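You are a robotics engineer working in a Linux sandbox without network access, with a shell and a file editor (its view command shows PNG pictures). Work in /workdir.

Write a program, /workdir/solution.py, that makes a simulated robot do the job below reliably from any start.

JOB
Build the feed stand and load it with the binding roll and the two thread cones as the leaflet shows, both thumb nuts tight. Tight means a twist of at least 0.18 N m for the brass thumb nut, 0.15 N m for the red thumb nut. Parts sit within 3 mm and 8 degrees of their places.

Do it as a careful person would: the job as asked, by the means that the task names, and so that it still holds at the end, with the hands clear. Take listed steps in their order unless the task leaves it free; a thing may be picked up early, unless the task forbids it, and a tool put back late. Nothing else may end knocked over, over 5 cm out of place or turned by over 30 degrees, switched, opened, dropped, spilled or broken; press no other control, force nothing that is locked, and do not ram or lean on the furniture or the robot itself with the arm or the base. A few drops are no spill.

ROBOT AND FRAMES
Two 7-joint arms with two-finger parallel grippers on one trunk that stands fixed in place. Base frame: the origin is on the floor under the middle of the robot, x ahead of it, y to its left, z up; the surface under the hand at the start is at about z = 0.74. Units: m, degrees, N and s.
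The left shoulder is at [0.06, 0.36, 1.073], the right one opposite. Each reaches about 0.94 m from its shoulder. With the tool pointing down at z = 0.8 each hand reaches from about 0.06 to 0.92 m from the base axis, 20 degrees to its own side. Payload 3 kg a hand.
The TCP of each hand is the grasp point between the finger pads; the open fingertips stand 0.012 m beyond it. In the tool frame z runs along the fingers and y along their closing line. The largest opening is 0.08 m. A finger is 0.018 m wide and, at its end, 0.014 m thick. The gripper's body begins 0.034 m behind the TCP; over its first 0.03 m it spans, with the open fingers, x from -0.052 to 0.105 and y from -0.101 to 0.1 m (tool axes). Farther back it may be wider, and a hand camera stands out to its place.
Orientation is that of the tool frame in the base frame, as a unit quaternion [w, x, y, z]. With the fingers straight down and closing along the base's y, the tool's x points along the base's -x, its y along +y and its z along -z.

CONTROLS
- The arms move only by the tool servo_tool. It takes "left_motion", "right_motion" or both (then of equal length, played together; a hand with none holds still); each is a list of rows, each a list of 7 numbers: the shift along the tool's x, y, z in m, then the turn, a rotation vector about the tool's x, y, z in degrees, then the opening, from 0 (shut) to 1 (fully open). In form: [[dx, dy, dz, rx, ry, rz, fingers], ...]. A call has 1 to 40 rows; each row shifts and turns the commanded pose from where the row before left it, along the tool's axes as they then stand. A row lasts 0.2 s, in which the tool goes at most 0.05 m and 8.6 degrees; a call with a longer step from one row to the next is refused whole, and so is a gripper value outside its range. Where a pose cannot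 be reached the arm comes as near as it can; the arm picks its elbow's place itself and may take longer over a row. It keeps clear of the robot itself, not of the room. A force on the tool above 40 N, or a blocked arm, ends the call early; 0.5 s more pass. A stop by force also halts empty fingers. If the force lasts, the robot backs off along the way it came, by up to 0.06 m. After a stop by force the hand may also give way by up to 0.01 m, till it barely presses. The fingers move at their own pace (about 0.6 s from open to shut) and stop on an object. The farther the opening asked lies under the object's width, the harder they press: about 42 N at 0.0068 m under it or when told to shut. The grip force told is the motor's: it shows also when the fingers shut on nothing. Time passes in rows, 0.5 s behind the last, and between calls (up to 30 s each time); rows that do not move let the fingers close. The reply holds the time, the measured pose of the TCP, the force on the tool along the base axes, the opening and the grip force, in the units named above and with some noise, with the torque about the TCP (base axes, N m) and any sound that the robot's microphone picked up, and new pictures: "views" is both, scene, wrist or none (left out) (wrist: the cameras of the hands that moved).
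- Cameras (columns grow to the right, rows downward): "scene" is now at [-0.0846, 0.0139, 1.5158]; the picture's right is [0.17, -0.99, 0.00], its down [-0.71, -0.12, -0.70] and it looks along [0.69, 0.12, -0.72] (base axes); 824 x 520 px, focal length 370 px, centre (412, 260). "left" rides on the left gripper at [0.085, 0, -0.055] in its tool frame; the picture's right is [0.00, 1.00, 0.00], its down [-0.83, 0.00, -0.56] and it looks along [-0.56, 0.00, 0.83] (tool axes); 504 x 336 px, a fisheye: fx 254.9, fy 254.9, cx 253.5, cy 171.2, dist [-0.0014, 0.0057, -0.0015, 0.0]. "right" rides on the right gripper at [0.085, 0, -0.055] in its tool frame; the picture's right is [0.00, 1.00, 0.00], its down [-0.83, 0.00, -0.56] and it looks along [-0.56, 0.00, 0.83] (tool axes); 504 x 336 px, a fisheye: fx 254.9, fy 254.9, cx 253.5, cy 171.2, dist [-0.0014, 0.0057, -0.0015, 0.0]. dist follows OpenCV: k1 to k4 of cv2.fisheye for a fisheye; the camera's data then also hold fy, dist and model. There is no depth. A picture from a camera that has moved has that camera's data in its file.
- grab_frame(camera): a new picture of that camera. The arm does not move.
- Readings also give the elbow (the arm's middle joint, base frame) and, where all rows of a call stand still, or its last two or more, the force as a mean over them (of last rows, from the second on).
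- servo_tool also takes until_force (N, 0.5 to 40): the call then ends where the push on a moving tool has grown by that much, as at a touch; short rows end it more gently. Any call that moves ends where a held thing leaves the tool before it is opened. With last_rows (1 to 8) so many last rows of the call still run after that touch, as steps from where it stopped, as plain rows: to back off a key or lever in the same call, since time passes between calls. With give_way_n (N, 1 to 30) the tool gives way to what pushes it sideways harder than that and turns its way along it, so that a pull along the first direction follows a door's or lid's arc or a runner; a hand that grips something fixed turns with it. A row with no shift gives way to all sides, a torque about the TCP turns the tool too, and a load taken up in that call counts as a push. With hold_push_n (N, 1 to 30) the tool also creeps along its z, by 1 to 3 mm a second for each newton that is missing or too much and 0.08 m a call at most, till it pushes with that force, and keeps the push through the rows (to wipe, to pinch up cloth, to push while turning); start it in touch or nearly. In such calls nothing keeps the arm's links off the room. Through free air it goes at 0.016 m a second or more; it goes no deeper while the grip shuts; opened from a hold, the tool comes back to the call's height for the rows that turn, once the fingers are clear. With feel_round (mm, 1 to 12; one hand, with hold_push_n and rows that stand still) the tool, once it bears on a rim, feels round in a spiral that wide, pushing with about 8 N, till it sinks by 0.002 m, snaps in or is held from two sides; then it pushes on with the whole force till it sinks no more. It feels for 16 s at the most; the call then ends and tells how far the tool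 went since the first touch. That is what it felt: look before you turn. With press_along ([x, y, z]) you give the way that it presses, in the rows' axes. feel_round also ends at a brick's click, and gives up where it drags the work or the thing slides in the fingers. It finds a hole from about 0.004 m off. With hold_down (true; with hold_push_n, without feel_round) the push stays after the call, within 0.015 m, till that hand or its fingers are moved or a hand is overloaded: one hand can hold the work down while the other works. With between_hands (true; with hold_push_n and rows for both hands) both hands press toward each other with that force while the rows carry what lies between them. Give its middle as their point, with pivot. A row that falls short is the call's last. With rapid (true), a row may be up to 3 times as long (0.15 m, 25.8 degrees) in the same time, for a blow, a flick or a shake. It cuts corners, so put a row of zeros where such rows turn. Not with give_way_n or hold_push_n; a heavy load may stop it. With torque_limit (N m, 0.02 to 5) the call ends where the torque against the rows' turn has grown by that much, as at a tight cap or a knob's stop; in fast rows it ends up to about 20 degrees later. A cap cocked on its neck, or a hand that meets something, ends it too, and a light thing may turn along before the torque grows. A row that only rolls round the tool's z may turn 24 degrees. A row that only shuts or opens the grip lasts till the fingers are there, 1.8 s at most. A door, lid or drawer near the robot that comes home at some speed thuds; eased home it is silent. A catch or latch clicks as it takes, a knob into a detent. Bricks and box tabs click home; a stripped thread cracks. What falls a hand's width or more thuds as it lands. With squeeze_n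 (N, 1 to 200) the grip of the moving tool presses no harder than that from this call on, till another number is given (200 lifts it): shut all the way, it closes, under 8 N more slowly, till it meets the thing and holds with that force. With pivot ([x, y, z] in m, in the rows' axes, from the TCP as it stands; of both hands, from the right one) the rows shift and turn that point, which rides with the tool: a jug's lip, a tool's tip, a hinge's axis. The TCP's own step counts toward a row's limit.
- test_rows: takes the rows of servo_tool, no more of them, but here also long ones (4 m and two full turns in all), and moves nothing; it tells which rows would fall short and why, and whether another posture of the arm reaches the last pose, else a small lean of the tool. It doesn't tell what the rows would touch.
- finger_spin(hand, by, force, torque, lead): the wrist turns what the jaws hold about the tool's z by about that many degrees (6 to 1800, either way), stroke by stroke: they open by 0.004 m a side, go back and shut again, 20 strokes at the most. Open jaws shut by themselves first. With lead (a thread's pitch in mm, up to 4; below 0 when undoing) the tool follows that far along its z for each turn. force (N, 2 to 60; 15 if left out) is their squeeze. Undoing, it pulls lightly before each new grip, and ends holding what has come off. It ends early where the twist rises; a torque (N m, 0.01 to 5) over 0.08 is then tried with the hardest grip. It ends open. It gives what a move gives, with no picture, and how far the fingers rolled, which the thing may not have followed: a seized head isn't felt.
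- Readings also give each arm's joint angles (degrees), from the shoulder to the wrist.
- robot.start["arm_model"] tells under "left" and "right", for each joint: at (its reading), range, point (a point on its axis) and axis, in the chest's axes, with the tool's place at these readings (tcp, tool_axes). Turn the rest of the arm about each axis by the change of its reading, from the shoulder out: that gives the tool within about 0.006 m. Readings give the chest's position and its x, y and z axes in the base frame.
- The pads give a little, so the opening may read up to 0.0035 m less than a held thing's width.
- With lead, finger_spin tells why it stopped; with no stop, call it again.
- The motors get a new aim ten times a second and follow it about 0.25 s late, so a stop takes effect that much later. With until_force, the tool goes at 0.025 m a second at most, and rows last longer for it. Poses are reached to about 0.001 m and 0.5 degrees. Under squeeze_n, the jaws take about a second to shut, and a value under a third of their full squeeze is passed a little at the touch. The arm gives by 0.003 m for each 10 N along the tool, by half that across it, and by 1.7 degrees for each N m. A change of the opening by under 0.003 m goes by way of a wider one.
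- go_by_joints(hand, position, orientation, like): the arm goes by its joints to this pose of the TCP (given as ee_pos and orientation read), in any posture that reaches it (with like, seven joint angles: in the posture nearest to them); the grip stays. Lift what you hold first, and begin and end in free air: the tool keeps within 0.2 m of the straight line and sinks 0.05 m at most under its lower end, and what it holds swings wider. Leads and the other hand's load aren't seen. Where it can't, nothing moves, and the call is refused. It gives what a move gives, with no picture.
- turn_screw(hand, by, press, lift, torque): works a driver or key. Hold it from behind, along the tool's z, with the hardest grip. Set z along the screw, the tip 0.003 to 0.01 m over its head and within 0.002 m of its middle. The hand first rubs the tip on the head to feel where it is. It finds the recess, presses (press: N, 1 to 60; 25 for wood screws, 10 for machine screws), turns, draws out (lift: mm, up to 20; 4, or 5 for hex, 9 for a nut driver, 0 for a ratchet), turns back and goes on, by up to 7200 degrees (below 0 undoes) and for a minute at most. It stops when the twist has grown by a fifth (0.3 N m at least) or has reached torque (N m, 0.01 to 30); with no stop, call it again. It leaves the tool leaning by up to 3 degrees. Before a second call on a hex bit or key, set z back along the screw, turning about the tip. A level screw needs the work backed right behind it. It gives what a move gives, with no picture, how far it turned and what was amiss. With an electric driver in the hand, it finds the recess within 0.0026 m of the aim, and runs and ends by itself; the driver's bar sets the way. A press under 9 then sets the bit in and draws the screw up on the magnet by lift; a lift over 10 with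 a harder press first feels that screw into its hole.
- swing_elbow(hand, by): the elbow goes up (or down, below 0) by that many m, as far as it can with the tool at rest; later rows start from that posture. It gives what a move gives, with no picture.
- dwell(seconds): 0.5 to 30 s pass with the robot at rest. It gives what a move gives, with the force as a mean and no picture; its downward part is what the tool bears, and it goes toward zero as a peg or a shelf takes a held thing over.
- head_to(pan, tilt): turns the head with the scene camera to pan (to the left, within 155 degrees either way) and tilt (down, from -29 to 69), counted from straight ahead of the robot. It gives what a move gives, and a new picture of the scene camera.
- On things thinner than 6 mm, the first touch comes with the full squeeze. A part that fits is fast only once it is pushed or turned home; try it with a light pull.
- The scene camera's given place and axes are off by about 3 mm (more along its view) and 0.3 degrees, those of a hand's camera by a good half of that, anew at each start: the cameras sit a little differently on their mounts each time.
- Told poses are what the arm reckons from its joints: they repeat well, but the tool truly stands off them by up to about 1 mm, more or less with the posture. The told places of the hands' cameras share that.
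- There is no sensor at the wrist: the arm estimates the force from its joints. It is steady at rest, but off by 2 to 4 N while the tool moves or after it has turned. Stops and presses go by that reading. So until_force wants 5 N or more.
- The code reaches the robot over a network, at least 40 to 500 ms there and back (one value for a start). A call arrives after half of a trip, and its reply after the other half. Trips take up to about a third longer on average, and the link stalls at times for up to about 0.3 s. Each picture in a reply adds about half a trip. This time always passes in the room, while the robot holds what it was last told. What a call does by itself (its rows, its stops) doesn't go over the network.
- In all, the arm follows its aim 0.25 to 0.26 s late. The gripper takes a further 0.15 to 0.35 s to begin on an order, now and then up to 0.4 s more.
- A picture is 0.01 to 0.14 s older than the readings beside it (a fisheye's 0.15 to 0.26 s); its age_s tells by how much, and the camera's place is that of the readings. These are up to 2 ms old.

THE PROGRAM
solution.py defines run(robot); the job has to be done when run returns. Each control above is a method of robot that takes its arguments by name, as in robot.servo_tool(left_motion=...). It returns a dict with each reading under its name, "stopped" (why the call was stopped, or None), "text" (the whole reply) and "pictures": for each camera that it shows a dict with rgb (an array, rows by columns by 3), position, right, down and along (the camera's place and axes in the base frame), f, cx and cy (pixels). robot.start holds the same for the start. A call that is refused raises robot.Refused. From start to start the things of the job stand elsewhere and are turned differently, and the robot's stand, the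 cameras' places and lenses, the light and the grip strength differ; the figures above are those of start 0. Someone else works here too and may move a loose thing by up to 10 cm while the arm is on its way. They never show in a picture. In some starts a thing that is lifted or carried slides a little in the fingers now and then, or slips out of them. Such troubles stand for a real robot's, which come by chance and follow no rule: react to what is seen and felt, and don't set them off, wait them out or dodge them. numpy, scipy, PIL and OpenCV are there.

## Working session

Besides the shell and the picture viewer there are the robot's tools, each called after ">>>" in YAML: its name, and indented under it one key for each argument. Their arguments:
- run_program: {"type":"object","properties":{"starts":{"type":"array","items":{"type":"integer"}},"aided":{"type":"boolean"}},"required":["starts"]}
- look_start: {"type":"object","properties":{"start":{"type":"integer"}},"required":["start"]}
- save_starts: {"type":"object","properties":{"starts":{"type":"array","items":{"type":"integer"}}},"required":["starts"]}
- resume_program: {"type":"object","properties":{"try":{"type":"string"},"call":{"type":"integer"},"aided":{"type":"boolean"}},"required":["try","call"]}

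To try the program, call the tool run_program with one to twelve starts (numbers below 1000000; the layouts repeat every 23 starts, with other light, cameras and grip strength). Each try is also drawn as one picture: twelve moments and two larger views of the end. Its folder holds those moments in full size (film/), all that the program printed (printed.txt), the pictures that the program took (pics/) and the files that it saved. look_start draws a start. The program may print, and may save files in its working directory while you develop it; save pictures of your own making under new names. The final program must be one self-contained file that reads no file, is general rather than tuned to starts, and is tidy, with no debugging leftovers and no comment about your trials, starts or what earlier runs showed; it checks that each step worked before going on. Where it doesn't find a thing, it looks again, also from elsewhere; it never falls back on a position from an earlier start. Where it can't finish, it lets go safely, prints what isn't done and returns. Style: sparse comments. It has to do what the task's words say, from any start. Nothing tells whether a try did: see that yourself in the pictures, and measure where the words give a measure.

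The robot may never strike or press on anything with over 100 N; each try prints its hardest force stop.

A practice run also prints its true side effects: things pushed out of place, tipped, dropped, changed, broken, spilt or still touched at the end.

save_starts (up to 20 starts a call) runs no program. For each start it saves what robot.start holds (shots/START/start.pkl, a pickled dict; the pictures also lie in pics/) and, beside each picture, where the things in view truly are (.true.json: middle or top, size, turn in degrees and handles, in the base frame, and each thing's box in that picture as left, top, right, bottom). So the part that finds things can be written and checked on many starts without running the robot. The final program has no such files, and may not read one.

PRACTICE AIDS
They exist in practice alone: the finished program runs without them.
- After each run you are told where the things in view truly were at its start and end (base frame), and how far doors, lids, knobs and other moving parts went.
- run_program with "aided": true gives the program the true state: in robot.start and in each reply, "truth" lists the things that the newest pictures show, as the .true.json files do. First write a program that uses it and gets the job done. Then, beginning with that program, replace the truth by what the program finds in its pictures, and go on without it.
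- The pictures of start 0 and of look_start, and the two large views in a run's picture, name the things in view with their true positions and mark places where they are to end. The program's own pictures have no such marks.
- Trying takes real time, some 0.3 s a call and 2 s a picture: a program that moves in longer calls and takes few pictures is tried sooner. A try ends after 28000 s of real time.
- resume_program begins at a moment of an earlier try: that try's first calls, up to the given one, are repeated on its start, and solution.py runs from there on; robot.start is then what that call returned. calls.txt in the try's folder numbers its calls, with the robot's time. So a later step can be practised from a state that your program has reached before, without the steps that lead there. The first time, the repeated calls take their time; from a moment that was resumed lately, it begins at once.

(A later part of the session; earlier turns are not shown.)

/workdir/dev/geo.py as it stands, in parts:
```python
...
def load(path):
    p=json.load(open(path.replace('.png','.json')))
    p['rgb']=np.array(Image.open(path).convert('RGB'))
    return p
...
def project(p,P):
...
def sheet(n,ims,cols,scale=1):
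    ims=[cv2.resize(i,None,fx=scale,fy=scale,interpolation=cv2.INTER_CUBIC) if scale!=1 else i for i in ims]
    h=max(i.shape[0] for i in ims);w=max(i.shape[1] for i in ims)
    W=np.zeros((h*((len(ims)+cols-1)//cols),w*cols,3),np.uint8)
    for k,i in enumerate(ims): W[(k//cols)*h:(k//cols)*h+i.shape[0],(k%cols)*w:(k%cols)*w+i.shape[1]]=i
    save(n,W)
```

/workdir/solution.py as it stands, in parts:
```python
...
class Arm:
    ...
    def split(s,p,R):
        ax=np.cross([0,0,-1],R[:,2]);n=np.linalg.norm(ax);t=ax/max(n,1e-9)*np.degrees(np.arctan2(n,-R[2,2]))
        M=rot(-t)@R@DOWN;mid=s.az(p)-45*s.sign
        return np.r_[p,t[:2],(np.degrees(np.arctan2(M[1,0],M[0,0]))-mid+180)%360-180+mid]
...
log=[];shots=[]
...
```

>>> run_program:
  starts: [35,36,37,38,39,40,41,42,43,44,45]
  aided: true

```text
start 35: the program ran to its end; ended at 83 s after 51 calls; force stops 0; side effects: none; picture: runs/018_start35/film.png
truly, at the start (base frame, m): red felt washer middle [0.72, 0.292, 0.763], turned -90.0 degrees; white reel flange middle [0.876, 0.431, 0.759], turned -178.0 degrees; small binding roll middle [0.82, 0.298, 0.764], turned -90.0 degrees; yellow reel flange middle [0.605, 0.484, 0.76], turned -35.0 degrees; brake spring middle [0.653, 0.322, 0.769], turned -90.0 degrees; green guide roller middle [0.593, 0.295, 0.776], turned -90.0 degrees; spool pin middle [0.593, -0.155, 0.794], turned -90.0 degrees; spool plate middle [0.835, -0.168, 0.765], turned -90.0 degrees; orange foam pad middle [0.747, -0.168, 0.765], turned -90.0 degrees; cone holder middle [0.555, -0.049, 0.772], turned 39.0 degrees; small black thread cone middle [0.606, -0.351, 0.797], turned -65.0 degrees; spool pin middle [0.593, -0.207, 0.794], turned -90.0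 degrees; spool plate middle [0.835, -0.256, 0.765], turned -90.0 degrees; orange foam pad middle [0.747, -0.256, 0.765], turned -90.0 degrees; cone holder middle [0.938, -0.362, 0.76], turned -137.0 degrees; small red thread cone middle [0.751, -0.411, 0.785], turned 125.0 degrees
truly, at the end (base frame, m): red felt washer middle [0.72, 0.292, 0.763], turned -90.0 degrees; white reel flange middle [0.876, 0.431, 0.759], turned -178.0 degrees; small binding roll middle [0.82, 0.298, 0.764], turned -90.0 degrees; yellow reel flange middle [0.605, 0.484, 0.76], turned -35.0 degrees; brake spring middle [0.653, 0.322, 0.769], turned -90.0 degrees; green guide roller middle [0.593, 0.295, 0.776], turned -90.0 degrees; spool pin middle [0.593, -0.155, 0.794], turned -90.0 degrees; spool plate middle [0.835, -0.168, 0.765], turned -90.0 degrees; orange foam pad middle [0.747, -0.168, 0.765], turned -90.0 degrees; cone holder middle [0.555, -0.049, 0.772], turned 39.0 degrees; small black thread cone middle [0.606, -0.351, 0.797], turned -65.0 degrees; spool pin middle [0.593, -0.207, 0.794], turned -90.0 degrees; spool plate middle [0.835, -0.256, 0.765], turned -90.0 degrees; orange foam pad middle [0.747, -0.256, 0.765], turned -90.0 degrees; cone holder middle [0.938, -0.362, 0.76], turned -137.0 degrees; small red thread cone middle [0.751, -0.411, 0.785], turned 125.0 degrees

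start 36: the program ran to its end; ended at 84 s after 51 calls; force stops 0; side effects: none; picture: runs/018_start36/film.png
truly, at the start (base frame, m): red felt washer middle [0.72, 0.292, 0.763], turned -90.0 degrees; white reel flange middle [0.785, 0.475, 0.759], turned -88.0 degrees; small binding roll middle [0.82, 0.298, 0.764], turned -90.0 degrees; yellow reel flange middle [0.609, 0.506, 0.759], turned 55.0 degrees; brake spring middle [0.653, 0.322, 0.769], turned -90.0 degrees; green guide roller middle [0.593, 0.295, 0.776], turned -90.0 degrees; spool pin middle [0.593, -0.155, 0.794], turned -90.0 degrees; spool plate middle [0.835, -0.168, 0.765], turned -90.0 degrees; orange foam pad middle [0.747, -0.168, 0.765], turned -90.0 degrees; cone holder middle [0.904, -0.202, 0.765], turned 9.0 degrees; small black thread cone middle [0.609, -0.363, 0.797], turned 115.0 degrees; spool pin middle [0.593, -0.207, 0.794], turned -90.0 degrees; spool plate middle [0.835, -0.256, 0.765], turned -90.0 degrees; orange foam pad middle [0.747, -0.256, 0.765], turned -90.0 degrees; cone holder middle [0.819, -0.418, 0.76], turned 62.0 degrees; small red thread cone middle [0.793, -0.334, 0.797], turned 10.0 degrees
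truly, at the end (base frame, m): red felt washer middle [0.72, 0.292, 0.763], turned -90.0 degrees; white reel flange middle [0.785, 0.475, 0.759], turned -88.0 degrees; small binding roll middle [0.82, 0.298, 0.764], turned -90.0 degrees; yellow reel flange middle [0.609, 0.506, 0.759], turned 55.0 degrees; brake spring middle [0.653, 0.322, 0.769], turned -90.0 degrees; green guide roller middle [0.593, 0.295, 0.776], turned -90.0 degrees; spool pin middle [0.593, -0.155, 0.794], turned -90.0 degrees; spool plate middle [0.835, -0.168, 0.765], turned -90.0 degrees; orange foam pad middle [0.747, -0.168, 0.765], turned -90.0 degrees; cone holder middle [0.904, -0.202, 0.765], turned 9.0 degrees; small black thread cone middle [0.609, -0.363, 0.797], turned 115.0 degrees; spool pin middle [0.593, -0.207, 0.794], turned -90.0 degrees; spool plate middle [0.835, -0.256, 0.765], turned -90.0 degrees; orange foam pad middle [0.747, -0.256, 0.765], turned -90.0 degrees; cone holder middle [0.819, -0.418, 0.76], turned 62.0 degrees; small red thread cone middle [0.793, -0.334, 0.797], turned 10.0 degrees

start 37: the program ran to its end; ended at 74 s after 51 calls; force stops 0; side effects: none; picture: runs/018_start37/film.png
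truly, at the start (base frame, m): red felt washer middle [0.72, 0.292, 0.763], turned -90.0 degrees; white reel flange middle [0.87, 0.487, 0.759], turned -8.0 degrees; small binding roll middle [0.82, 0.298, 0.764], turned -90.0 degrees; yellow reel flange middle [0.598, 0.499, 0.76], turned 161.0 degrees; brake spring middle [0.653, 0.322, 0.769], turned -90.0 degrees; green guide roller middle [0.593, 0.295, 0.776], turned -90.0 degrees; spool pin middle [0.593, -0.155, 0.794], turned -90.0 degrees; spool plate middle [0.835, -0.168, 0.765], turned -90.0 degrees; orange foam pad middle [0.747, -0.168, 0.765], turned -90.0 degrees; cone holder middle [0.671, -0.224, 0.772], turned -58.0 degrees; small black thread cone middle [0.683, -0.377, 0.797], turned -75.0 degrees; spool pin middle [0.593, -0.207, 0.794], turned -90.0 degrees; spool plate middle [0.835, -0.256, 0.765], turned -90.0 degrees; orange foam pad middle [0.747, -0.256, 0.765], turned -90.0 degrees; cone holder middle [0.561, -0.25, 0.772], turned -178.0 degrees; small red thread cone middle [0.57, -0.32, 0.797], turned -8.0 degrees
truly, at the end (base frame, m): red felt washer middle [0.72, 0.292, 0.763], turned -90.0 degrees; white reel flange middle [0.87, 0.487, 0.759], turned -8.0 degrees; small binding roll middle [0.82, 0.298, 0.764], turned -90.0 degrees; yellow reel flange middle [0.598, 0.499, 0.76], turned 161.0 degrees; brake spring middle [0.653, 0.322, 0.769], turned -90.0 degrees; green guide roller middle [0.593, 0.295, 0.776], turned -90.0 degrees; spool pin middle [0.593, -0.155, 0.794], turned -90.0 degrees; spool plate middle [0.835, -0.168, 0.765], turned -90.0 degrees; orange foam pad middle [0.747, -0.168, 0.765], turned -90.0 degrees; cone holder middle [0.671, -0.224, 0.772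], turned -58.0 degrees; small black thread cone middle [0.683, -0.377, 0.797], turned -75.0 degrees; spool pin middle [0.593, -0.207, 0.794], turned -90.0 degrees; spool plate middle [0.835, -0.256, 0.765], turned -90.0 degrees; orange foam pad middle [0.747, -0.256, 0.765], turned -90.0 degrees; cone holder middle [0.561, -0.25, 0.772], turned -178.0 degrees; small red thread cone middle [0.57, -0.32, 0.797], turned -8.0 degrees

start 38: the program ran to its end; ended at 82 s after 51 calls; force stops 0; side effects: none; picture: runs/018_start38/film.png
truly, at the start (base frame, m): red felt washer middle [0.72, 0.292, 0.763], turned -90.0 degrees; white reel flange middle [0.786, 0.465, 0.759], turned 1.0 degrees; small binding roll middle [0.82, 0.298, 0.764], turned -90.0 degrees; yellow reel flange middle [0.635, 0.447, 0.76], turned 77.0 degrees; brake spring middle [0.653, 0.322, 0.769], turned -90.0 degrees; green guide roller middle [0.593, 0.295, 0.776], turned -90.0 degrees; spool pin middle [0.593, -0.155, 0.794], turned -90.0 degrees; spool plate middle [0.835, -0.168, 0.765], turned -90.0 degrees; orange foam pad middle [0.747, -0.168, 0.765], turned -90.0 degrees; cone holder middle [0.585, -0.023, 0.772], turned 85.0 degrees; small black thread cone middle [0.568, -0.372, 0.797], turned -145.0 degrees; spool pin middle [0.593, -0.207, 0.794], turned -90.0 degrees; spool plate middle [0.835, -0.256, 0.765], turned -90.0 degrees; orange foam pad middle [0.747, -0.256, 0.765], turned -90.0 degrees; cone holder middle [0.92, -0.386, 0.755], turned -96.0 degrees; small red thread cone middle [0.667, -0.191, 0.797], turned 35.0 degrees
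truly, at the end (base frame, m): red felt washer middle [0.72, 0.292, 0.763], turned -90.0 degrees; white reel flange middle [0.786, 0.465, 0.759], turned 1.0 degrees; small binding roll middle [0.82, 0.298, 0.764], turned -90.0 degrees; yellow reel flange middle [0.635, 0.447, 0.76], turned 77.0 degrees; brake spring middle [0.653, 0.322, 0.769], turned -90.0 degrees; green guide roller middle [0.593, 0.295, 0.776], turned -90.0 degrees; spool pin middle [0.593, -0.155, 0.794], turned -90.0 degrees; spool plate middle [0.835, -0.168, 0.765], turned -90.0 degrees; orange foam pad middle [0.747, -0.168, 0.765], turned -90.0 degrees; cone holder middle [0.585, -0.023, 0.772], turned 85.0 degrees; small black thread cone middle [0.568, -0.372, 0.797], turned -145.0 degrees; spool pin middle [0.593, -0.207, 0.794], turned -90.0 degrees; spool plate middle [0.835, -0.256, 0.765], turned -90.0 degrees; orange foam pad middle [0.747, -0.256, 0.765], turned -90.0 degrees; cone holder middle [0.92, -0.386, 0.755], turned -96.0 degrees; small red thread cone middle [0.667, -0.191, 0.797], turned 35.0 degrees

start 39: the program ran to its end; ended at 95 s after 51 calls; force stops 0; side effects: none; picture: runs/018_start39/film.png
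truly, at the start (base frame, m): red felt washer middle [0.72, 0.342, 0.763], turned -90.0 degrees; white reel flange middle [0.812, 0.536, 0.759], turned -79.0 degrees; small binding roll middle [0.82, 0.348, 0.764], turned -90.0 degrees; yellow reel flange middle [0.623, 0.497, 0.76], turned -41.0 degrees; brake spring middle [0.653, 0.372, 0.769], turned -90.0 degrees; green guide roller middle [0.593, 0.345, 0.776], turned -90.0 degrees; spool pin middle [0.593, -0.105, 0.794], turned -90.0 degrees; spool plate middle [0.835, -0.118, 0.765], turned -90.0 degrees; orange foam pad middle [0.747, -0.118, 0.765], turned -90.0 degrees; cone holder middle [0.629, -0.326, 0.772], turned -153.0 degrees; small black thread cone middle [0.925, -0.188, 0.785], turned 60.0 degrees; spool pin middle [0.593, -0.157, 0.794], turned -90.0 degrees; spool plate middle [0.835, -0.206, 0.765], turned -90.0 degrees; orange foam pad middle [0.747, -0.206, 0.765], turned -90.0 degrees; cone holder middle [0.661, -0.257, 0.772], turned -155.0 degrees; small red thread cone middle [0.557, -0.229, 0.797], turned -155.0 degrees
truly, at the end (base frame, m): red felt washer middle [0.72, 0.342, 0.763], turned -90.0 degrees; white reel flange middle [0.812, 0.536, 0.759], turned -79.0 degrees; small binding roll middle [0.82, 0.348, 0.764], turned -90.0 degrees; yellow reel flange middle [0.623, 0.497, 0.76], turned -41.0 degrees; brake spring middle [0.653, 0.372, 0.769], turned -90.0 degrees; green guide roller middle [0.593, 0.345, 0.776], turned -90.0 degrees; spool pin middle [0.593, -0.105, 0.794], turned -90.0 degrees; spool plate middle [0.835, -0.118, 0.765], turned -90.0 degrees; orange foam pad middle [0.747, -0.118, 0.765], turned -90.0 degrees; cone holder middle [0.629, -0.326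, 0.772], turned -153.0 degrees; small black thread cone middle [0.925, -0.188, 0.785], turned 60.0 degrees; spool pin middle [0.593, -0.157, 0.794], turned -90.0 degrees; spool plate middle [0.835, -0.206, 0.765], turned -90.0 degrees; orange foam pad middle [0.747, -0.206, 0.765], turned -90.0 degrees; cone holder middle [0.661, -0.257, 0.772], turned -155.0 degrees; small red thread cone middle [0.557, -0.229, 0.797], turned -155.0 degrees

start 40: the program ran to its end; ended at 92 s after 51 calls; force stops 0; side effects: none; picture: runs/018_start40/film.png
truly, at the start (base frame, m): red felt washer middle [0.72, 0.292, 0.763], turned -90.0 degrees; white reel flange middle [0.836, 0.506, 0.758], turned 150.0 degrees; small binding roll middle [0.82, 0.298, 0.764], turned -90.0 degrees; yellow reel flange middle [0.653, 0.422, 0.76], turned -90.0 degrees; brake spring middle [0.653, 0.322, 0.769], turned -90.0 degrees; green guide roller middle [0.593, 0.295, 0.776], turned -90.0 degrees; spool pin middle [0.593, -0.155, 0.794], turned -90.0 degrees; spool plate middle [0.835, -0.168, 0.765], turned -90.0 degrees; orange foam pad middle [0.747, -0.168, 0.765], turned -90.0 degrees; cone holder middle [0.677, -0.266, 0.772], turned -7.0 degrees; small black thread cone middle [0.922, -0.301, 0.785], turned 53.0 degrees; spool pin middle [0.593, -0.207, 0.794], turned -90.0 degrees; spool plate middle [0.835, -0.256, 0.765], turned -90.0 degrees; orange foam pad middle [0.747, -0.256, 0.765], turned -90.0 degrees; cone holder middle [0.61, -0.352, 0.772], turned 7.0 degrees; small red thread cone middle [0.781, -0.424, 0.785], turned 131.0 degrees
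truly, at the end (base frame, m): red felt washer middle [0.72, 0.292, 0.763], turned -90.0 degrees; white reel flange middle [0.836, 0.506, 0.758], turned 150.0 degrees; small binding roll middle [0.82, 0.298, 0.764], turned -90.0 degrees; yellow reel flange middle [0.653, 0.422, 0.76], turned -90.0 degrees; brake spring middle [0.653, 0.322, 0.769], turned -90.0 degrees; green guide roller middle [0.593, 0.295, 0.776], turned -90.0 degrees; spool pin middle [0.593, -0.155, 0.794], turned -90.0 degrees; spool plate middle [0.835, -0.168, 0.765], turned -90.0 degrees; orange foam pad middle [0.747, -0.168, 0.765], turned -90.0 degrees; cone holder middle [0.677, -0.266, 0.772], turned -7.0 degrees; small black thread cone middle [0.922, -0.301, 0.785], turned 53.0 degrees; spool pin middle [0.593, -0.207, 0.794], turned -90.0 degrees; spool plate middle [0.835, -0.256, 0.765], turned -90.0 degrees; orange foam pad middle [0.747, -0.256, 0.765], turned -90.0 degrees; cone holder middle [0.61, -0.352, 0.772], turned 7.0 degrees; small red thread cone middle [0.781, -0.424, 0.785], turned 131.0 degrees

start 41: the program ran to its end; ended at 84 s after 51 calls; force stops 0; side effects: none; picture: runs/018_start41/film.png
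truly, at the start (base frame, m): red felt washer middle [0.72, 0.292, 0.763], turned -90.0 degrees; white reel flange middle [0.862, 0.45, 0.759], turned -174.0 degrees; small binding roll middle [0.82, 0.298, 0.764], turned -90.0 degrees; yellow reel flange middle [0.597, 0.475, 0.76], turned -125.0 degrees; brake spring middle [0.653, 0.322, 0.769], turned -90.0 degrees; green guide roller middle [0.593, 0.295, 0.776], turned -90.0 degrees; spool pin middle [0.593, -0.155, 0.794], turned -90.0 degrees; spool plate middle [0.835, -0.168, 0.765], turned -90.0 degrees; orange foam pad middle [0.747, -0.168, 0.765], turned -90.0 degrees; cone holder middle [0.854, -0.087, 0.772], turned 62.0 degrees; small black thread cone middle [0.826, -0.419, 0.785], turned 95.0 degrees; spool pin middle [0.593, -0.207, 0.794], turned -90.0 degrees; spool plate middle [0.835, -0.256, 0.765], turned -90.0 degrees; orange foam pad middle [0.747, -0.256, 0.765], turned -90.0 degrees; cone holder middle [0.923, -0.354, 0.755], turned -99.0 degrees; small red thread cone middle [0.681, -0.378, 0.797], turned 174.0 degrees
truly, at the end (base frame, m): red felt washer middle [0.72, 0.292, 0.763], turned -90.0 degrees; white reel flange middle [0.862, 0.45, 0.759], turned -174.0 degrees; small binding roll middle [0.82, 0.298, 0.764], turned -90.0 degrees; yellow reel flange middle [0.597, 0.475, 0.76], turned -125.0 degrees; brake spring middle [0.653, 0.322, 0.769], turned -90.0 degrees; green guide roller middle [0.593, 0.295, 0.776], turned -90.0 degrees; spool pin middle [0.593, -0.155, 0.794], turned -90.0 degrees; spool plate middle [0.835, -0.168, 0.765], turned -90.0 degrees; orange foam pad middle [0.747, -0.168, 0.765], turned -90.0 degrees; cone holder middle [0.854, -0.087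, 0.772], turned 62.0 degrees; small black thread cone middle [0.826, -0.419, 0.785], turned 95.0 degrees; spool pin middle [0.593, -0.207, 0.794], turned -90.0 degrees; spool plate middle [0.835, -0.256, 0.765], turned -90.0 degrees; orange foam pad middle [0.747, -0.256, 0.765], turned -90.0 degrees; cone holder middle [0.923, -0.354, 0.755], turned -99.0 degrees; small red thread cone middle [0.681, -0.378, 0.797], turned 174.0 degrees

start 42: the program ran to its end; ended at 88 s after 51 calls; force stops 0; side effects: none; picture: runs/018_start42/film.png
truly, at the start (base frame, m): red felt washer middle [0.72, 0.342, 0.763], turned -90.0 degrees; white reel flange middle [0.857, 0.498, 0.759], turned -88.0 degrees; small binding roll middle [0.82, 0.348, 0.764], turned -90.0 degrees; yellow reel flange middle [0.589, 0.488, 0.76], turned 146.0 degrees; brake spring middle [0.653, 0.372, 0.769], turned -90.0 degrees; green guide roller middle [0.593, 0.345, 0.776], turned -90.0 degrees; spool pin middle [0.593, -0.105, 0.794], turned -90.0 degrees; spool plate middle [0.835, -0.118, 0.765], turned -90.0 degrees; orange foam pad middle [0.747, -0.118, 0.765], turned -90.0 degrees; cone holder middle [0.561, -0.031, 0.772], turned 15.0 degrees; small black thread cone middle [0.862, -0.372, 0.785], turned -89.0 degrees; spool pin middle [0.593, -0.157, 0.794], turned -90.0 degrees; spool plate middle [0.835, -0.206, 0.765], turned -90.0 degrees; orange foam pad middle [0.747, -0.206, 0.765], turned -90.0 degrees; cone holder middle [0.739, -0.3, 0.772], turned 129.0 degrees; small red thread cone middle [0.655, -0.371, 0.785], turned -121.0 degrees
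truly, at the end (base frame, m): red felt washer middle [0.72, 0.342, 0.763], turned -90.0 degrees; white reel flange middle [0.857, 0.498, 0.759], turned -88.0 degrees; small binding roll middle [0.82, 0.348, 0.764], turned -90.0 degrees; yellow reel flange middle [0.589, 0.488, 0.76], turned 146.0 degrees; brake spring middle [0.653, 0.372, 0.769], turned -90.0 degrees; green guide roller middle [0.593, 0.345, 0.776], turned -90.0 degrees; spool pin middle [0.593, -0.105, 0.794], turned -90.0 degrees; spool plate middle [0.835, -0.118, 0.765], turned -90.0 degrees; orange foam pad middle [0.747, -0.118, 0.765], turned -90.0 degrees; cone holder middle [0.561, -0.031, 0.772], turned 15.0 degrees; small black thread cone middle [0.862, -0.372, 0.785], turned -89.0 degrees; spool pin middle [0.593, -0.157, 0.794], turned -90.0 degrees; spool plate middle [0.835, -0.206, 0.765], turned -90.0 degrees; orange foam pad middle [0.747, -0.206, 0.765], turned -90.0 degrees; cone holder middle [0.739, -0.3, 0.772], turned 129.0 degrees; small red thread cone middle [0.655, -0.371, 0.785], turned -121.0 degrees

start 43: the program ran to its end; ended at 71 s after 51 calls; force stops 0; side effects: none; picture: runs/018_start43/film.png
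truly, at the start (base frame, m): red felt washer middle [0.72, 0.242, 0.763], turned -90.0 degrees; white reel flange middle [0.84, 0.444, 0.759], turned 100.0 degrees; small binding roll middle [0.82, 0.248, 0.764], turned -90.0 degrees; yellow reel flange middle [0.612, 0.413, 0.76], turned -100.0 degrees; brake spring middle [0.653, 0.272, 0.769], turned -90.0 degrees; green guide roller middle [0.593, 0.245, 0.776], turned -90.0 degrees; spool pin middle [0.593, -0.205, 0.794], turned -90.0 degrees; spool plate middle [0.835, -0.218, 0.765], turned -90.0 degrees; orange foam pad middle [0.747, -0.218, 0.765], turned -90.0 degrees; cone holder middle [0.814, -0.113, 0.772], turned -3.0 degrees; small black thread cone middle [0.655, -0.207, 0.797], turned -20.0 degrees; spool pin middle [0.593, -0.257, 0.794], turned -90.0 degrees; spool plate middle [0.835, -0.306, 0.765], turned -90.0 degrees; orange foam pad middle [0.747, -0.306, 0.765], turned -90.0 degrees; cone holder middle [0.927, -0.372, 0.76], turned -63.0 degrees; small red thread cone middle [0.894, -0.472, 0.785], turned -12.0 degrees
truly, at the end (base frame, m): red felt washer middle [0.72, 0.242, 0.763], turned -90.0 degrees; white reel flange middle [0.84, 0.444, 0.759], turned 100.0 degrees; small binding roll middle [0.82, 0.248, 0.764], turned -90.0 degrees; yellow reel flange middle [0.612, 0.413, 0.76], turned -100.0 degrees; brake spring middle [0.653, 0.272, 0.769], turned -90.0 degrees; green guide roller middle [0.593, 0.245, 0.776], turned -90.0 degrees; spool pin middle [0.593, -0.205, 0.794], turned -90.0 degrees; spool plate middle [0.835, -0.218, 0.765], turned -90.0 degrees; orange foam pad middle [0.747, -0.218, 0.765], turned -90.0 degrees; cone holder middle [0.814, -0.113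, 0.772], turned -3.0 degrees; small black thread cone middle [0.655, -0.207, 0.797], turned -20.0 degrees; spool pin middle [0.593, -0.257, 0.794], turned -90.0 degrees; spool plate middle [0.835, -0.306, 0.765], turned -90.0 degrees; orange foam pad middle [0.747, -0.306, 0.765], turned -90.0 degrees; cone holder middle [0.927, -0.372, 0.76], turned -63.0 degrees; small red thread cone middle [0.894, -0.472, 0.785], turned -12.0 degrees

start 44: the program ran to its end; ended at 77 s after 51 calls; force stops 0; side effects: none; picture: runs/018_start44/film.png
truly, at the start (base frame, m): red felt washer middle [0.72, 0.292, 0.763], turned -90.0 degrees; white reel flange middle [0.827, 0.491, 0.759], turned 108.0 degrees; small binding roll middle [0.82, 0.298, 0.764], turned -90.0 degrees; yellow reel flange middle [0.604, 0.439, 0.76], turned -1.0 degrees; brake spring middle [0.653, 0.322, 0.769], turned -90.0 degrees; green guide roller middle [0.593, 0.295, 0.776], turned -90.0 degrees; spool pin middle [0.593, -0.155, 0.794], turned -90.0 degrees; spool plate middle [0.835, -0.168, 0.765], turned -90.0 degrees; orange foam pad middle [0.747, -0.168, 0.765], turned -90.0 degrees; cone holder middle [0.927, -0.297, 0.76], turned 175.0 degrees; small black thread cone middle [0.577, -0.288, 0.797], turned -146.0 degrees; spool pin middle [0.593, -0.207, 0.794], turned -90.0 degrees; spool plate middle [0.835, -0.256, 0.765], turned -90.0 degrees; orange foam pad middle [0.747, -0.256, 0.765], turned -90.0 degrees; cone holder middle [0.556, -0.046, 0.772], turned 9.0 degrees; small red thread cone middle [0.81, -0.406, 0.785], turned -111.0 degrees
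truly, at the end (base frame, m): red felt washer middle [0.72, 0.292, 0.763], turned -90.0 degrees; white reel flange middle [0.827, 0.491, 0.759], turned 108.0 degrees; small binding roll middle [0.82, 0.298, 0.764], turned -90.0 degrees; yellow reel flange middle [0.604, 0.439, 0.76], turned -1.0 degrees; brake spring middle [0.653, 0.322, 0.769], turned -90.0 degrees; green guide roller middle [0.593, 0.295, 0.776], turned -90.0 degrees; spool pin middle [0.593, -0.155, 0.794], turned -90.0 degrees; spool plate middle [0.835, -0.168, 0.765], turned -90.0 degrees; orange foam pad middle [0.747, -0.168, 0.765], turned -90.0 degrees; cone holder middle [0.927, -0.297, 0.76], turned 175.0 degrees; small black thread cone middle [0.577, -0.288, 0.797], turned -146.0 degrees; spool pin middle [0.593, -0.207, 0.794], turned -90.0 degrees; spool plate middle [0.835, -0.256, 0.765], turned -90.0 degrees; orange foam pad middle [0.747, -0.256, 0.765], turned -90.0 degrees; cone holder middle [0.556, -0.046, 0.772], turned 9.0 degrees; small red thread cone middle [0.81, -0.406, 0.785], turned -111.0 degrees

start 45: the program ran to its end; ended at 82 s after 51 calls; force stops 0; side effects: none; picture: runs/018_start45/film.png
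truly, at the start (base frame, m): red felt washer middle [0.72, 0.292, 0.763], turned -90.0 degrees; white reel flange middle [0.873, 0.48, 0.759], turned 106.0 degrees; small binding roll middle [0.82, 0.298, 0.764], turned -90.0 degrees; yellow reel flange middle [0.631, 0.488, 0.76], turned 108.0 degrees; brake spring middle [0.653, 0.322, 0.769], turned -90.0 degrees; green guide roller middle [0.593, 0.295, 0.776], turned -90.0 degrees; spool pin middle [0.593, -0.155, 0.794], turned -90.0 degrees; spool plate middle [0.835, -0.168, 0.765], turned -90.0 degrees; orange foam pad middle [0.747, -0.168, 0.765], turned -90.0 degrees; cone holder middle [0.574, 0.055, 0.772], turned -172.0 degrees; small black thread cone middle [0.563, -0.306, 0.797], turned -19.0 degrees; spool pin middle [0.593, -0.207, 0.794], turned -90.0 degrees; spool plate middle [0.835, -0.256, 0.765], turned -90.0 degrees; orange foam pad middle [0.747, -0.256, 0.765], turned -90.0 degrees; cone holder middle [0.935, -0.345, 0.76], turned -108.0 degrees; small red thread cone middle [0.672, -0.406, 0.785], turned -54.0 degrees
truly, at the end (base frame, m): red felt washer middle [0.72, 0.292, 0.763], turned -90.0 degrees; white reel flange middle [0.873, 0.48, 0.759], turned 106.0 degrees; small binding roll middle [0.82, 0.298, 0.764], turned -90.0 degrees; yellow reel flange middle [0.631, 0.488, 0.76], turned 108.0 degrees; brake spring middle [0.653, 0.322, 0.769], turned -90.0 degrees; green guide roller middle [0.593, 0.295, 0.776], turned -90.0 degrees; spool pin middle [0.593, -0.155, 0.794], turned -90.0 degrees; spool plate middle [0.835, -0.168, 0.765], turned -90.0 degrees; orange foam pad middle [0.747, -0.168, 0.765], turned -90.0 degrees; cone holder middle [0.574, 0.055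, 0.772], turned -172.0 degrees; small black thread cone middle [0.563, -0.306, 0.797], turned -19.0 degrees; spool pin middle [0.593, -0.207, 0.794], turned -90.0 degrees; spool plate middle [0.835, -0.256, 0.765], turned -90.0 degrees; orange foam pad middle [0.747, -0.256, 0.765], turned -90.0 degrees; cone holder middle [0.935, -0.345, 0.76], turned -108.0 degrees; small red thread cone middle [0.672, -0.406, 0.785], turned -54.0 degrees
```

```bash
cd /workdir; cp solution.py dev/exp016.py
cat > dev/ds.py <<'E'
import json,glob,sys,numpy as np
from PIL import Image
sys.path.insert(0,'/workdir/dev')
from geo import save,sheet
def folder(k): return glob.glob('/workdir/runs/01[678]_start%d'%(k+23))[0]
def num(f): return int(f.split('/')[-1].split('_')[0])
def pic(f):
    p=json.load(open(f.replace('.png','.json')));p['rgb']=np.array(Image.open(f).convert('RGB'));return p
def data(k):
    d=json.load(open(folder(k)+'/data.json'))
    fs=sorted([f for f in glob.glob(folder(k)+'/pics/*.png') if num(f)>0],key=num)
    assert len(fs)==len(d['shots'])
    for s,f in zip(d['shots'],fs): s['pic']=pic(f);s['p']=np.array(s['p']);s['R']=np.array(s['R'])
    d['off']=[t for t in d['start'] if 'washer' in t['name']][0]['centre'][1]*1000-292
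    return d
E
python - <<'E'
import sys; sys.path.insert(0,'/workdir/dev')
from ds import *
names={}
for k in range(23):
    d=data(k)
    for s in d['shots']:
        for t in s['truth'] or []: names.setdefault(t['name'],{})[k]=t
for n,v in names.items(): print(n,len(v),list(v.values())[0])
print({k:v for k,v in d['shots'][0]['pic'].items() if k!='rgb'})
sheet('a',[data(k)['shots'][12]['pic']['rgb'][::-1,::-1][20:300,30:420] for k in range(23)],5)
E
```

```text
red felt washer 23 {'name': 'red felt washer', 'centre': [0.72, 0.292, 0.763], 'size': [0.05, 0.05, 0.004], 'yaw': -90.0, 'tilt': 0, 'foot_top_z': [0.761, 0.765]}
white reel flange 23 {'name': 'white reel flange', 'centre': [0.78, 0.45, 0.759], 'size': [0.12, 0.12, 0.015], 'yaw': 119.0, 'tilt': 0, 'foot_top_z': [0.752, 0.767]}
small binding roll 23 {'name': 'small binding roll', 'centre': [0.82, 0.298, 0.764], 'size': [0.096, 0.096, 0.025], 'yaw': -90.0, 'tilt': 0, 'foot_top_z': [0.752, 0.777]}
yellow reel flange 23 {'name': 'yellow reel flange', 'centre': [0.615, 0.489, 0.76], 'size': [0.12, 0.12, 0.017], 'yaw': 170.0, 'tilt': 0, 'foot_top_z': [0.752, 0.769]}
brake spring 23 {'name': 'brake spring', 'centre': [0.653, 0.322, 0.769], 'size': [0.016, 0.016, 0.016], 'yaw': -90.0, 'tilt': 0, 'foot_top_z': [0.761, 0.777]}
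green guide roller 23 {'name': 'green guide roller', 'centre': [0.593, 0.295, 0.776], 'size': [0.022, 0.022, 0.03], 'yaw': -90.0, 'tilt': 0, 'foot_top_z': [0.761, 0.791]}
spool pin 23 {'name': 'spool pin', 'centre': [0.593, -0.207, 0.794], 'size': [0.008, 0.008, 0.084], 'yaw': -90.0, 'tilt': 0, 'foot_top_z': [0.752, 0.836]}
spool plate 23 {'name': 'spool plate', 'centre': [0.835, -0.256, 0.765], 'size': [0.06, 0.06, 0.008], 'yaw': -90.0, 'tilt': 0, 'foot_top_z': [0.761, 0.769]}
orange foam pad 23 {'name': 'orange foam pad', 'centre': [0.747, -0.256, 0.765], 'size': [0.051, 0.051, 0.008], 'yaw': -90.0, 'tilt': 0, 'foot_top_z': [0.761, 0.769]}
cone holder 23 {'name': 'cone holder', 'centre': [0.819, -0.099, 0.772], 'size': [0.035, 0.035, 0.04], 'yaw': 46.0, 'tilt': 0, 'foot_top_z': [0.752, 0.792]}
small black thread cone 23 {'name': 'small black thread cone', 'centre': [0.921, -0.357, 0.785], 'size': [0.052, 0.052, 0.09], 'yaw': -27.0, 'tilt': 0, 'foot_top_z': [0.74, 0.83]}
small red thread cone 23 {'name': 'small red thread cone', 'centre': [0.665, -0.316, 0.797], 'size': [0.052, 0.052, 0.09], 'yaw': 133.0, 'tilt': 0, 'foot_top_z': [0.752, 0.842]}
square mast 1 {'name': 'square mast', 'centre': [0.845, -0.338, 0.842], 'size': [0.012, 0.012, 0.181], 'yaw': -90.0, 'tilt': 0, 'foot_top_z': [0.752, 0.933]}
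{'position': [0.4945, 0.189, 1.0758], 'right': [0.0024, 1.0, 0.0012], 'down': [0.8268, -0.0026, 0.5626], 'along': [0.5626, -0.0003, -0.8268], 'f': 254.9, 'cx': 253.5, 'cy': 171.2, 'fy': 254.9, 'dist': [-0.0014, 0.0057, -0.0015, 0.0], 'model': 'fisheye', 'age_s': 0.206}
```

View /workdir/pics/a.png

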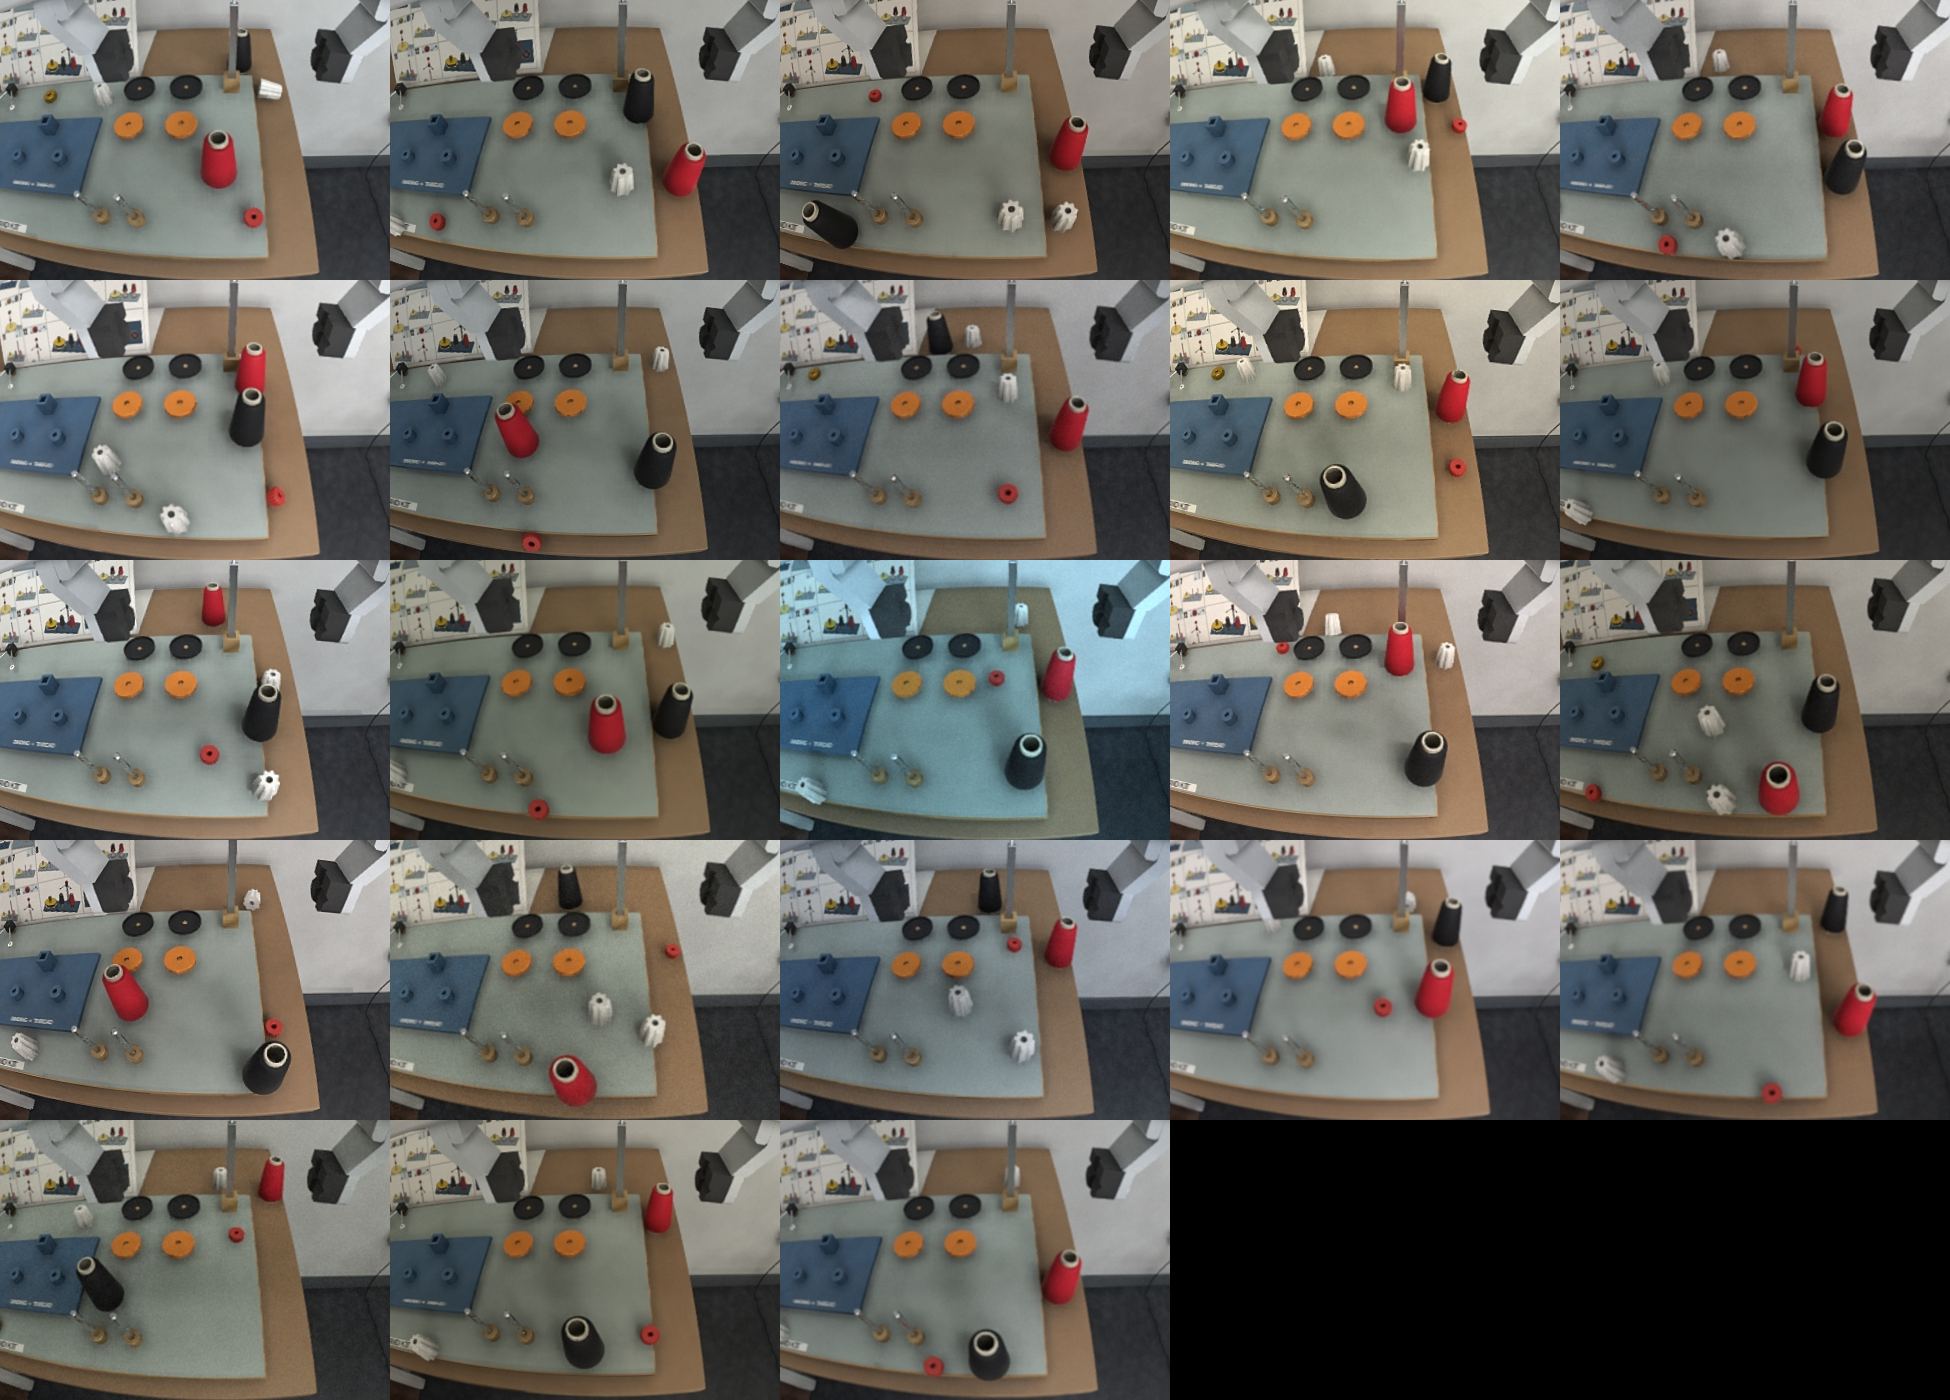

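```bash
cd /workdir; cat > dev/col.py <<'E'
from ds import *
from geo import project
import cv2
def samp(p,P):
    uv=project(p,np.array(P)/1000).astype(np.float32)
    ok=(uv[:,0]>30)&(uv[:,0]<474)&(uv[:,1]>5)&(uv[:,1]<225)
    if ok.sum()<0.8*len(P) and len(P)<100: return None
    uv=uv[ok]
    if not len(uv): return None
    return cv2.remap(p['rgb'],uv[None,:,0],uv[None,:,1],cv2.INTER_LINEAR)[0].astype(float)
def ringp(c,r,z): a=np.arange(16)*np.pi/8;return np.stack([c[0]+r*np.cos(a),c[1]+r*np.sin(a),z+0*a],1)
S={}
for k in range(23):
    d=data(k);off=d['off'];mats=[]
    g=np.array([[x,y+off,752] for x in range(560,870,20) for y in range(-360,480,20) if not(610<x<780 and -120<y<240)])
    for s in d['shots']:
        p=s['pic'];m=samp(p,g);m=np.median(m,0);mats.append(m)
        if s['tag']!='survey': continue
        items=[('base',ringp([705,100+off],30,764)),('table',np.array([[x,-425+off,740] for x in range(560,900,30)])),('table',np.array([[1000,y+off,740] for y in range(-400,-200,30)])),('matpts',None)]
        for t in d['start']:
            c=np.array(t['centre'])*1000;n=t['name'];z=t['foot_top_z'][1]*1000
            if 'washer' in n or 'pad' in n: items.append((n,ringp(c,15,z)))
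            if 'flange' in n: items.append((n,ringp(c,40,755)))
            if 'roll' in n and 'bind' in n: items+=[(n,ringp(c,36,z))]
            if 'plate' in n: items.append((n,ringp(c,18,z-3)))
            if 'roller' in n: items.append((n,ringp(c,5,z-8)))
            if 'holder' in n: items.append((n,ringp(c,5,c[2]-4)))
            if 'thread' in n: items.append((n,ringp(c,8,c[2]-10)))
            if 'pin' in n: items.append(('cup',ringp(c,7,758)))
        for n,P in items:
            v=samp(p,g if P is None else P)
            if v is None: continue
            if P is None: v=v[::15]
            else: v=np.median(v,0)[None]
            l=np.log((v+8)/(m+8));S.setdefault(n,[]).extend(np.stack([l[:,0]-l[:,1],l[:,2]-l[:,1],l.max(1)],1))
    mats=np.array(mats)
    if k%3==0: print(k,mats[:11].mean(0).round(),mats[:11,1].round().astype(int),np.log(mats[:11,0]/mats[:11,2]).std().round(3),mats[11:].mean(0).round())
for n,v in S.items():
    v=np.array(v);print('%-24s'%n,len(v),*[np.percentile(v[:,i],[3,15,50,85,97]).round(2) for i in range(3)])
E
python dev/col.py
```

```text
0 [113. 122. 114.] [119 143 120 127 120 119 115 133 130 116  95] 0.025 [120. 127. 123.]
3 [148. 153. 141.] [148 150 160 147 153 164 145 193 152 139 136] 0.031 [142. 147. 134.]
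6 [108. 108.  98.] [115 114 115 107 107 123  97 114 101 106  94] 0.044 [ 96. 101.  95.]
9 [ 99. 103.  94.] [107 104 106 102  94 121  98 114 100 100  89] 0.024 [101. 104.  96.]
12 [122. 128. 118.] [126 144 130 128 127 137 124 142 128 123  96] 0.029 [ 97. 130. 137.]
15 [112. 117. 111.] [122 134 126 112 124 122  91 141 114 101  97] 0.021 [116. 118. 112.]
18 [123. 133. 130.] [129 146 139 134 133 145 120 148 129 130 110] 0.011 [128. 133. 129.]
21 [107. 106.  92.] [111 115 106 111 106 109  94 136 100  95  79] 0.031 [106. 108.  96.]
base                     69 [-0.23 -0.23 -0.21 -0.2  -0.2 ] [0.22 0.23 0.25 0.27 0.28] [-0.31 -0.25 -0.14 -0.06 -0.03]
matpts                   3698 [-0.04 -0.03 -0.01  0.04  0.48] [-0.76 -0.01  0.01  0.03  0.07] [-0.99 -0.19  0.03  0.18  0.39]
red felt washer          115 [0.94 0.97 0.99 1.   1.01] [-0.01  0.    0.02  0.04  0.05] [0.07 0.11 0.15 0.18 0.2 ]
white reel flange        26 [0.04 0.04 0.05 0.06 0.06] [0.   0.01 0.02 0.04 0.05] [0.24 0.26 0.3  0.33 0.34]
yellow reel flange       82 [0.2  0.21 0.22 0.23 0.24] [-1.25 -1.19 -1.13 -0.98 -0.85] [0.24 0.26 0.32 0.38 0.42]
green guide roller       92 [-0.73 -0.69 -0.61 -0.34 -0.3 ] [-0.44 -0.41 -0.37 -0.21 -0.16] [-0.33 -0.22 -0.16 -0.11 -0.02]
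cup                      207 [0.14 0.16 0.19 0.21 0.23] [-0.3  -0.27 -0.23 -0.19 -0.15] [-0.56 -0.43 -0.22 -0.06  0.05]
orange foam pad          230 [0.48 0.5  0.51 0.53 0.54] [-0.73 -0.72 -0.7  -0.67 -0.62] [0.38 0.41 0.46 0.52 0.56]
spool plate              115 [-0.01  0.01  0.03  0.04  0.05] [0.04 0.05 0.06 0.07 0.1 ] [-1.1  -1.05 -0.92 -0.86 -0.8 ]
cone holder              135 [0.02 0.03 0.04 0.06 0.07] [-0.03 -0.01  0.01  0.02  0.03] [-0.27 -0.17  0.16  0.42  0.5 ]
small binding roll       46 [-0.    0.01  0.03  0.04  0.05] [0.06 0.08 0.1  0.12 0.13] [-1.2  -1.17 -1.12 -0.99 -0.96]
table                    69 [0.21 0.22 0.24 0.28 0.37] [-0.22 -0.21 -0.2  -0.19 -0.17] [-0.08 -0.03  0.04  0.13  0.15]
small red thread cone    57 [0.88 1.35 1.4  1.46 1.49] [0.1  0.2  0.25 0.28 0.29] [-0.28 -0.22  0.    0.26  0.33]
small black thread cone  61 [-0.    0.01  0.04  0.06  0.08] [0.01 0.03 0.06 0.08 0.11] [-1.66 -1.59 -1.4  -1.16 -1.  ]
```

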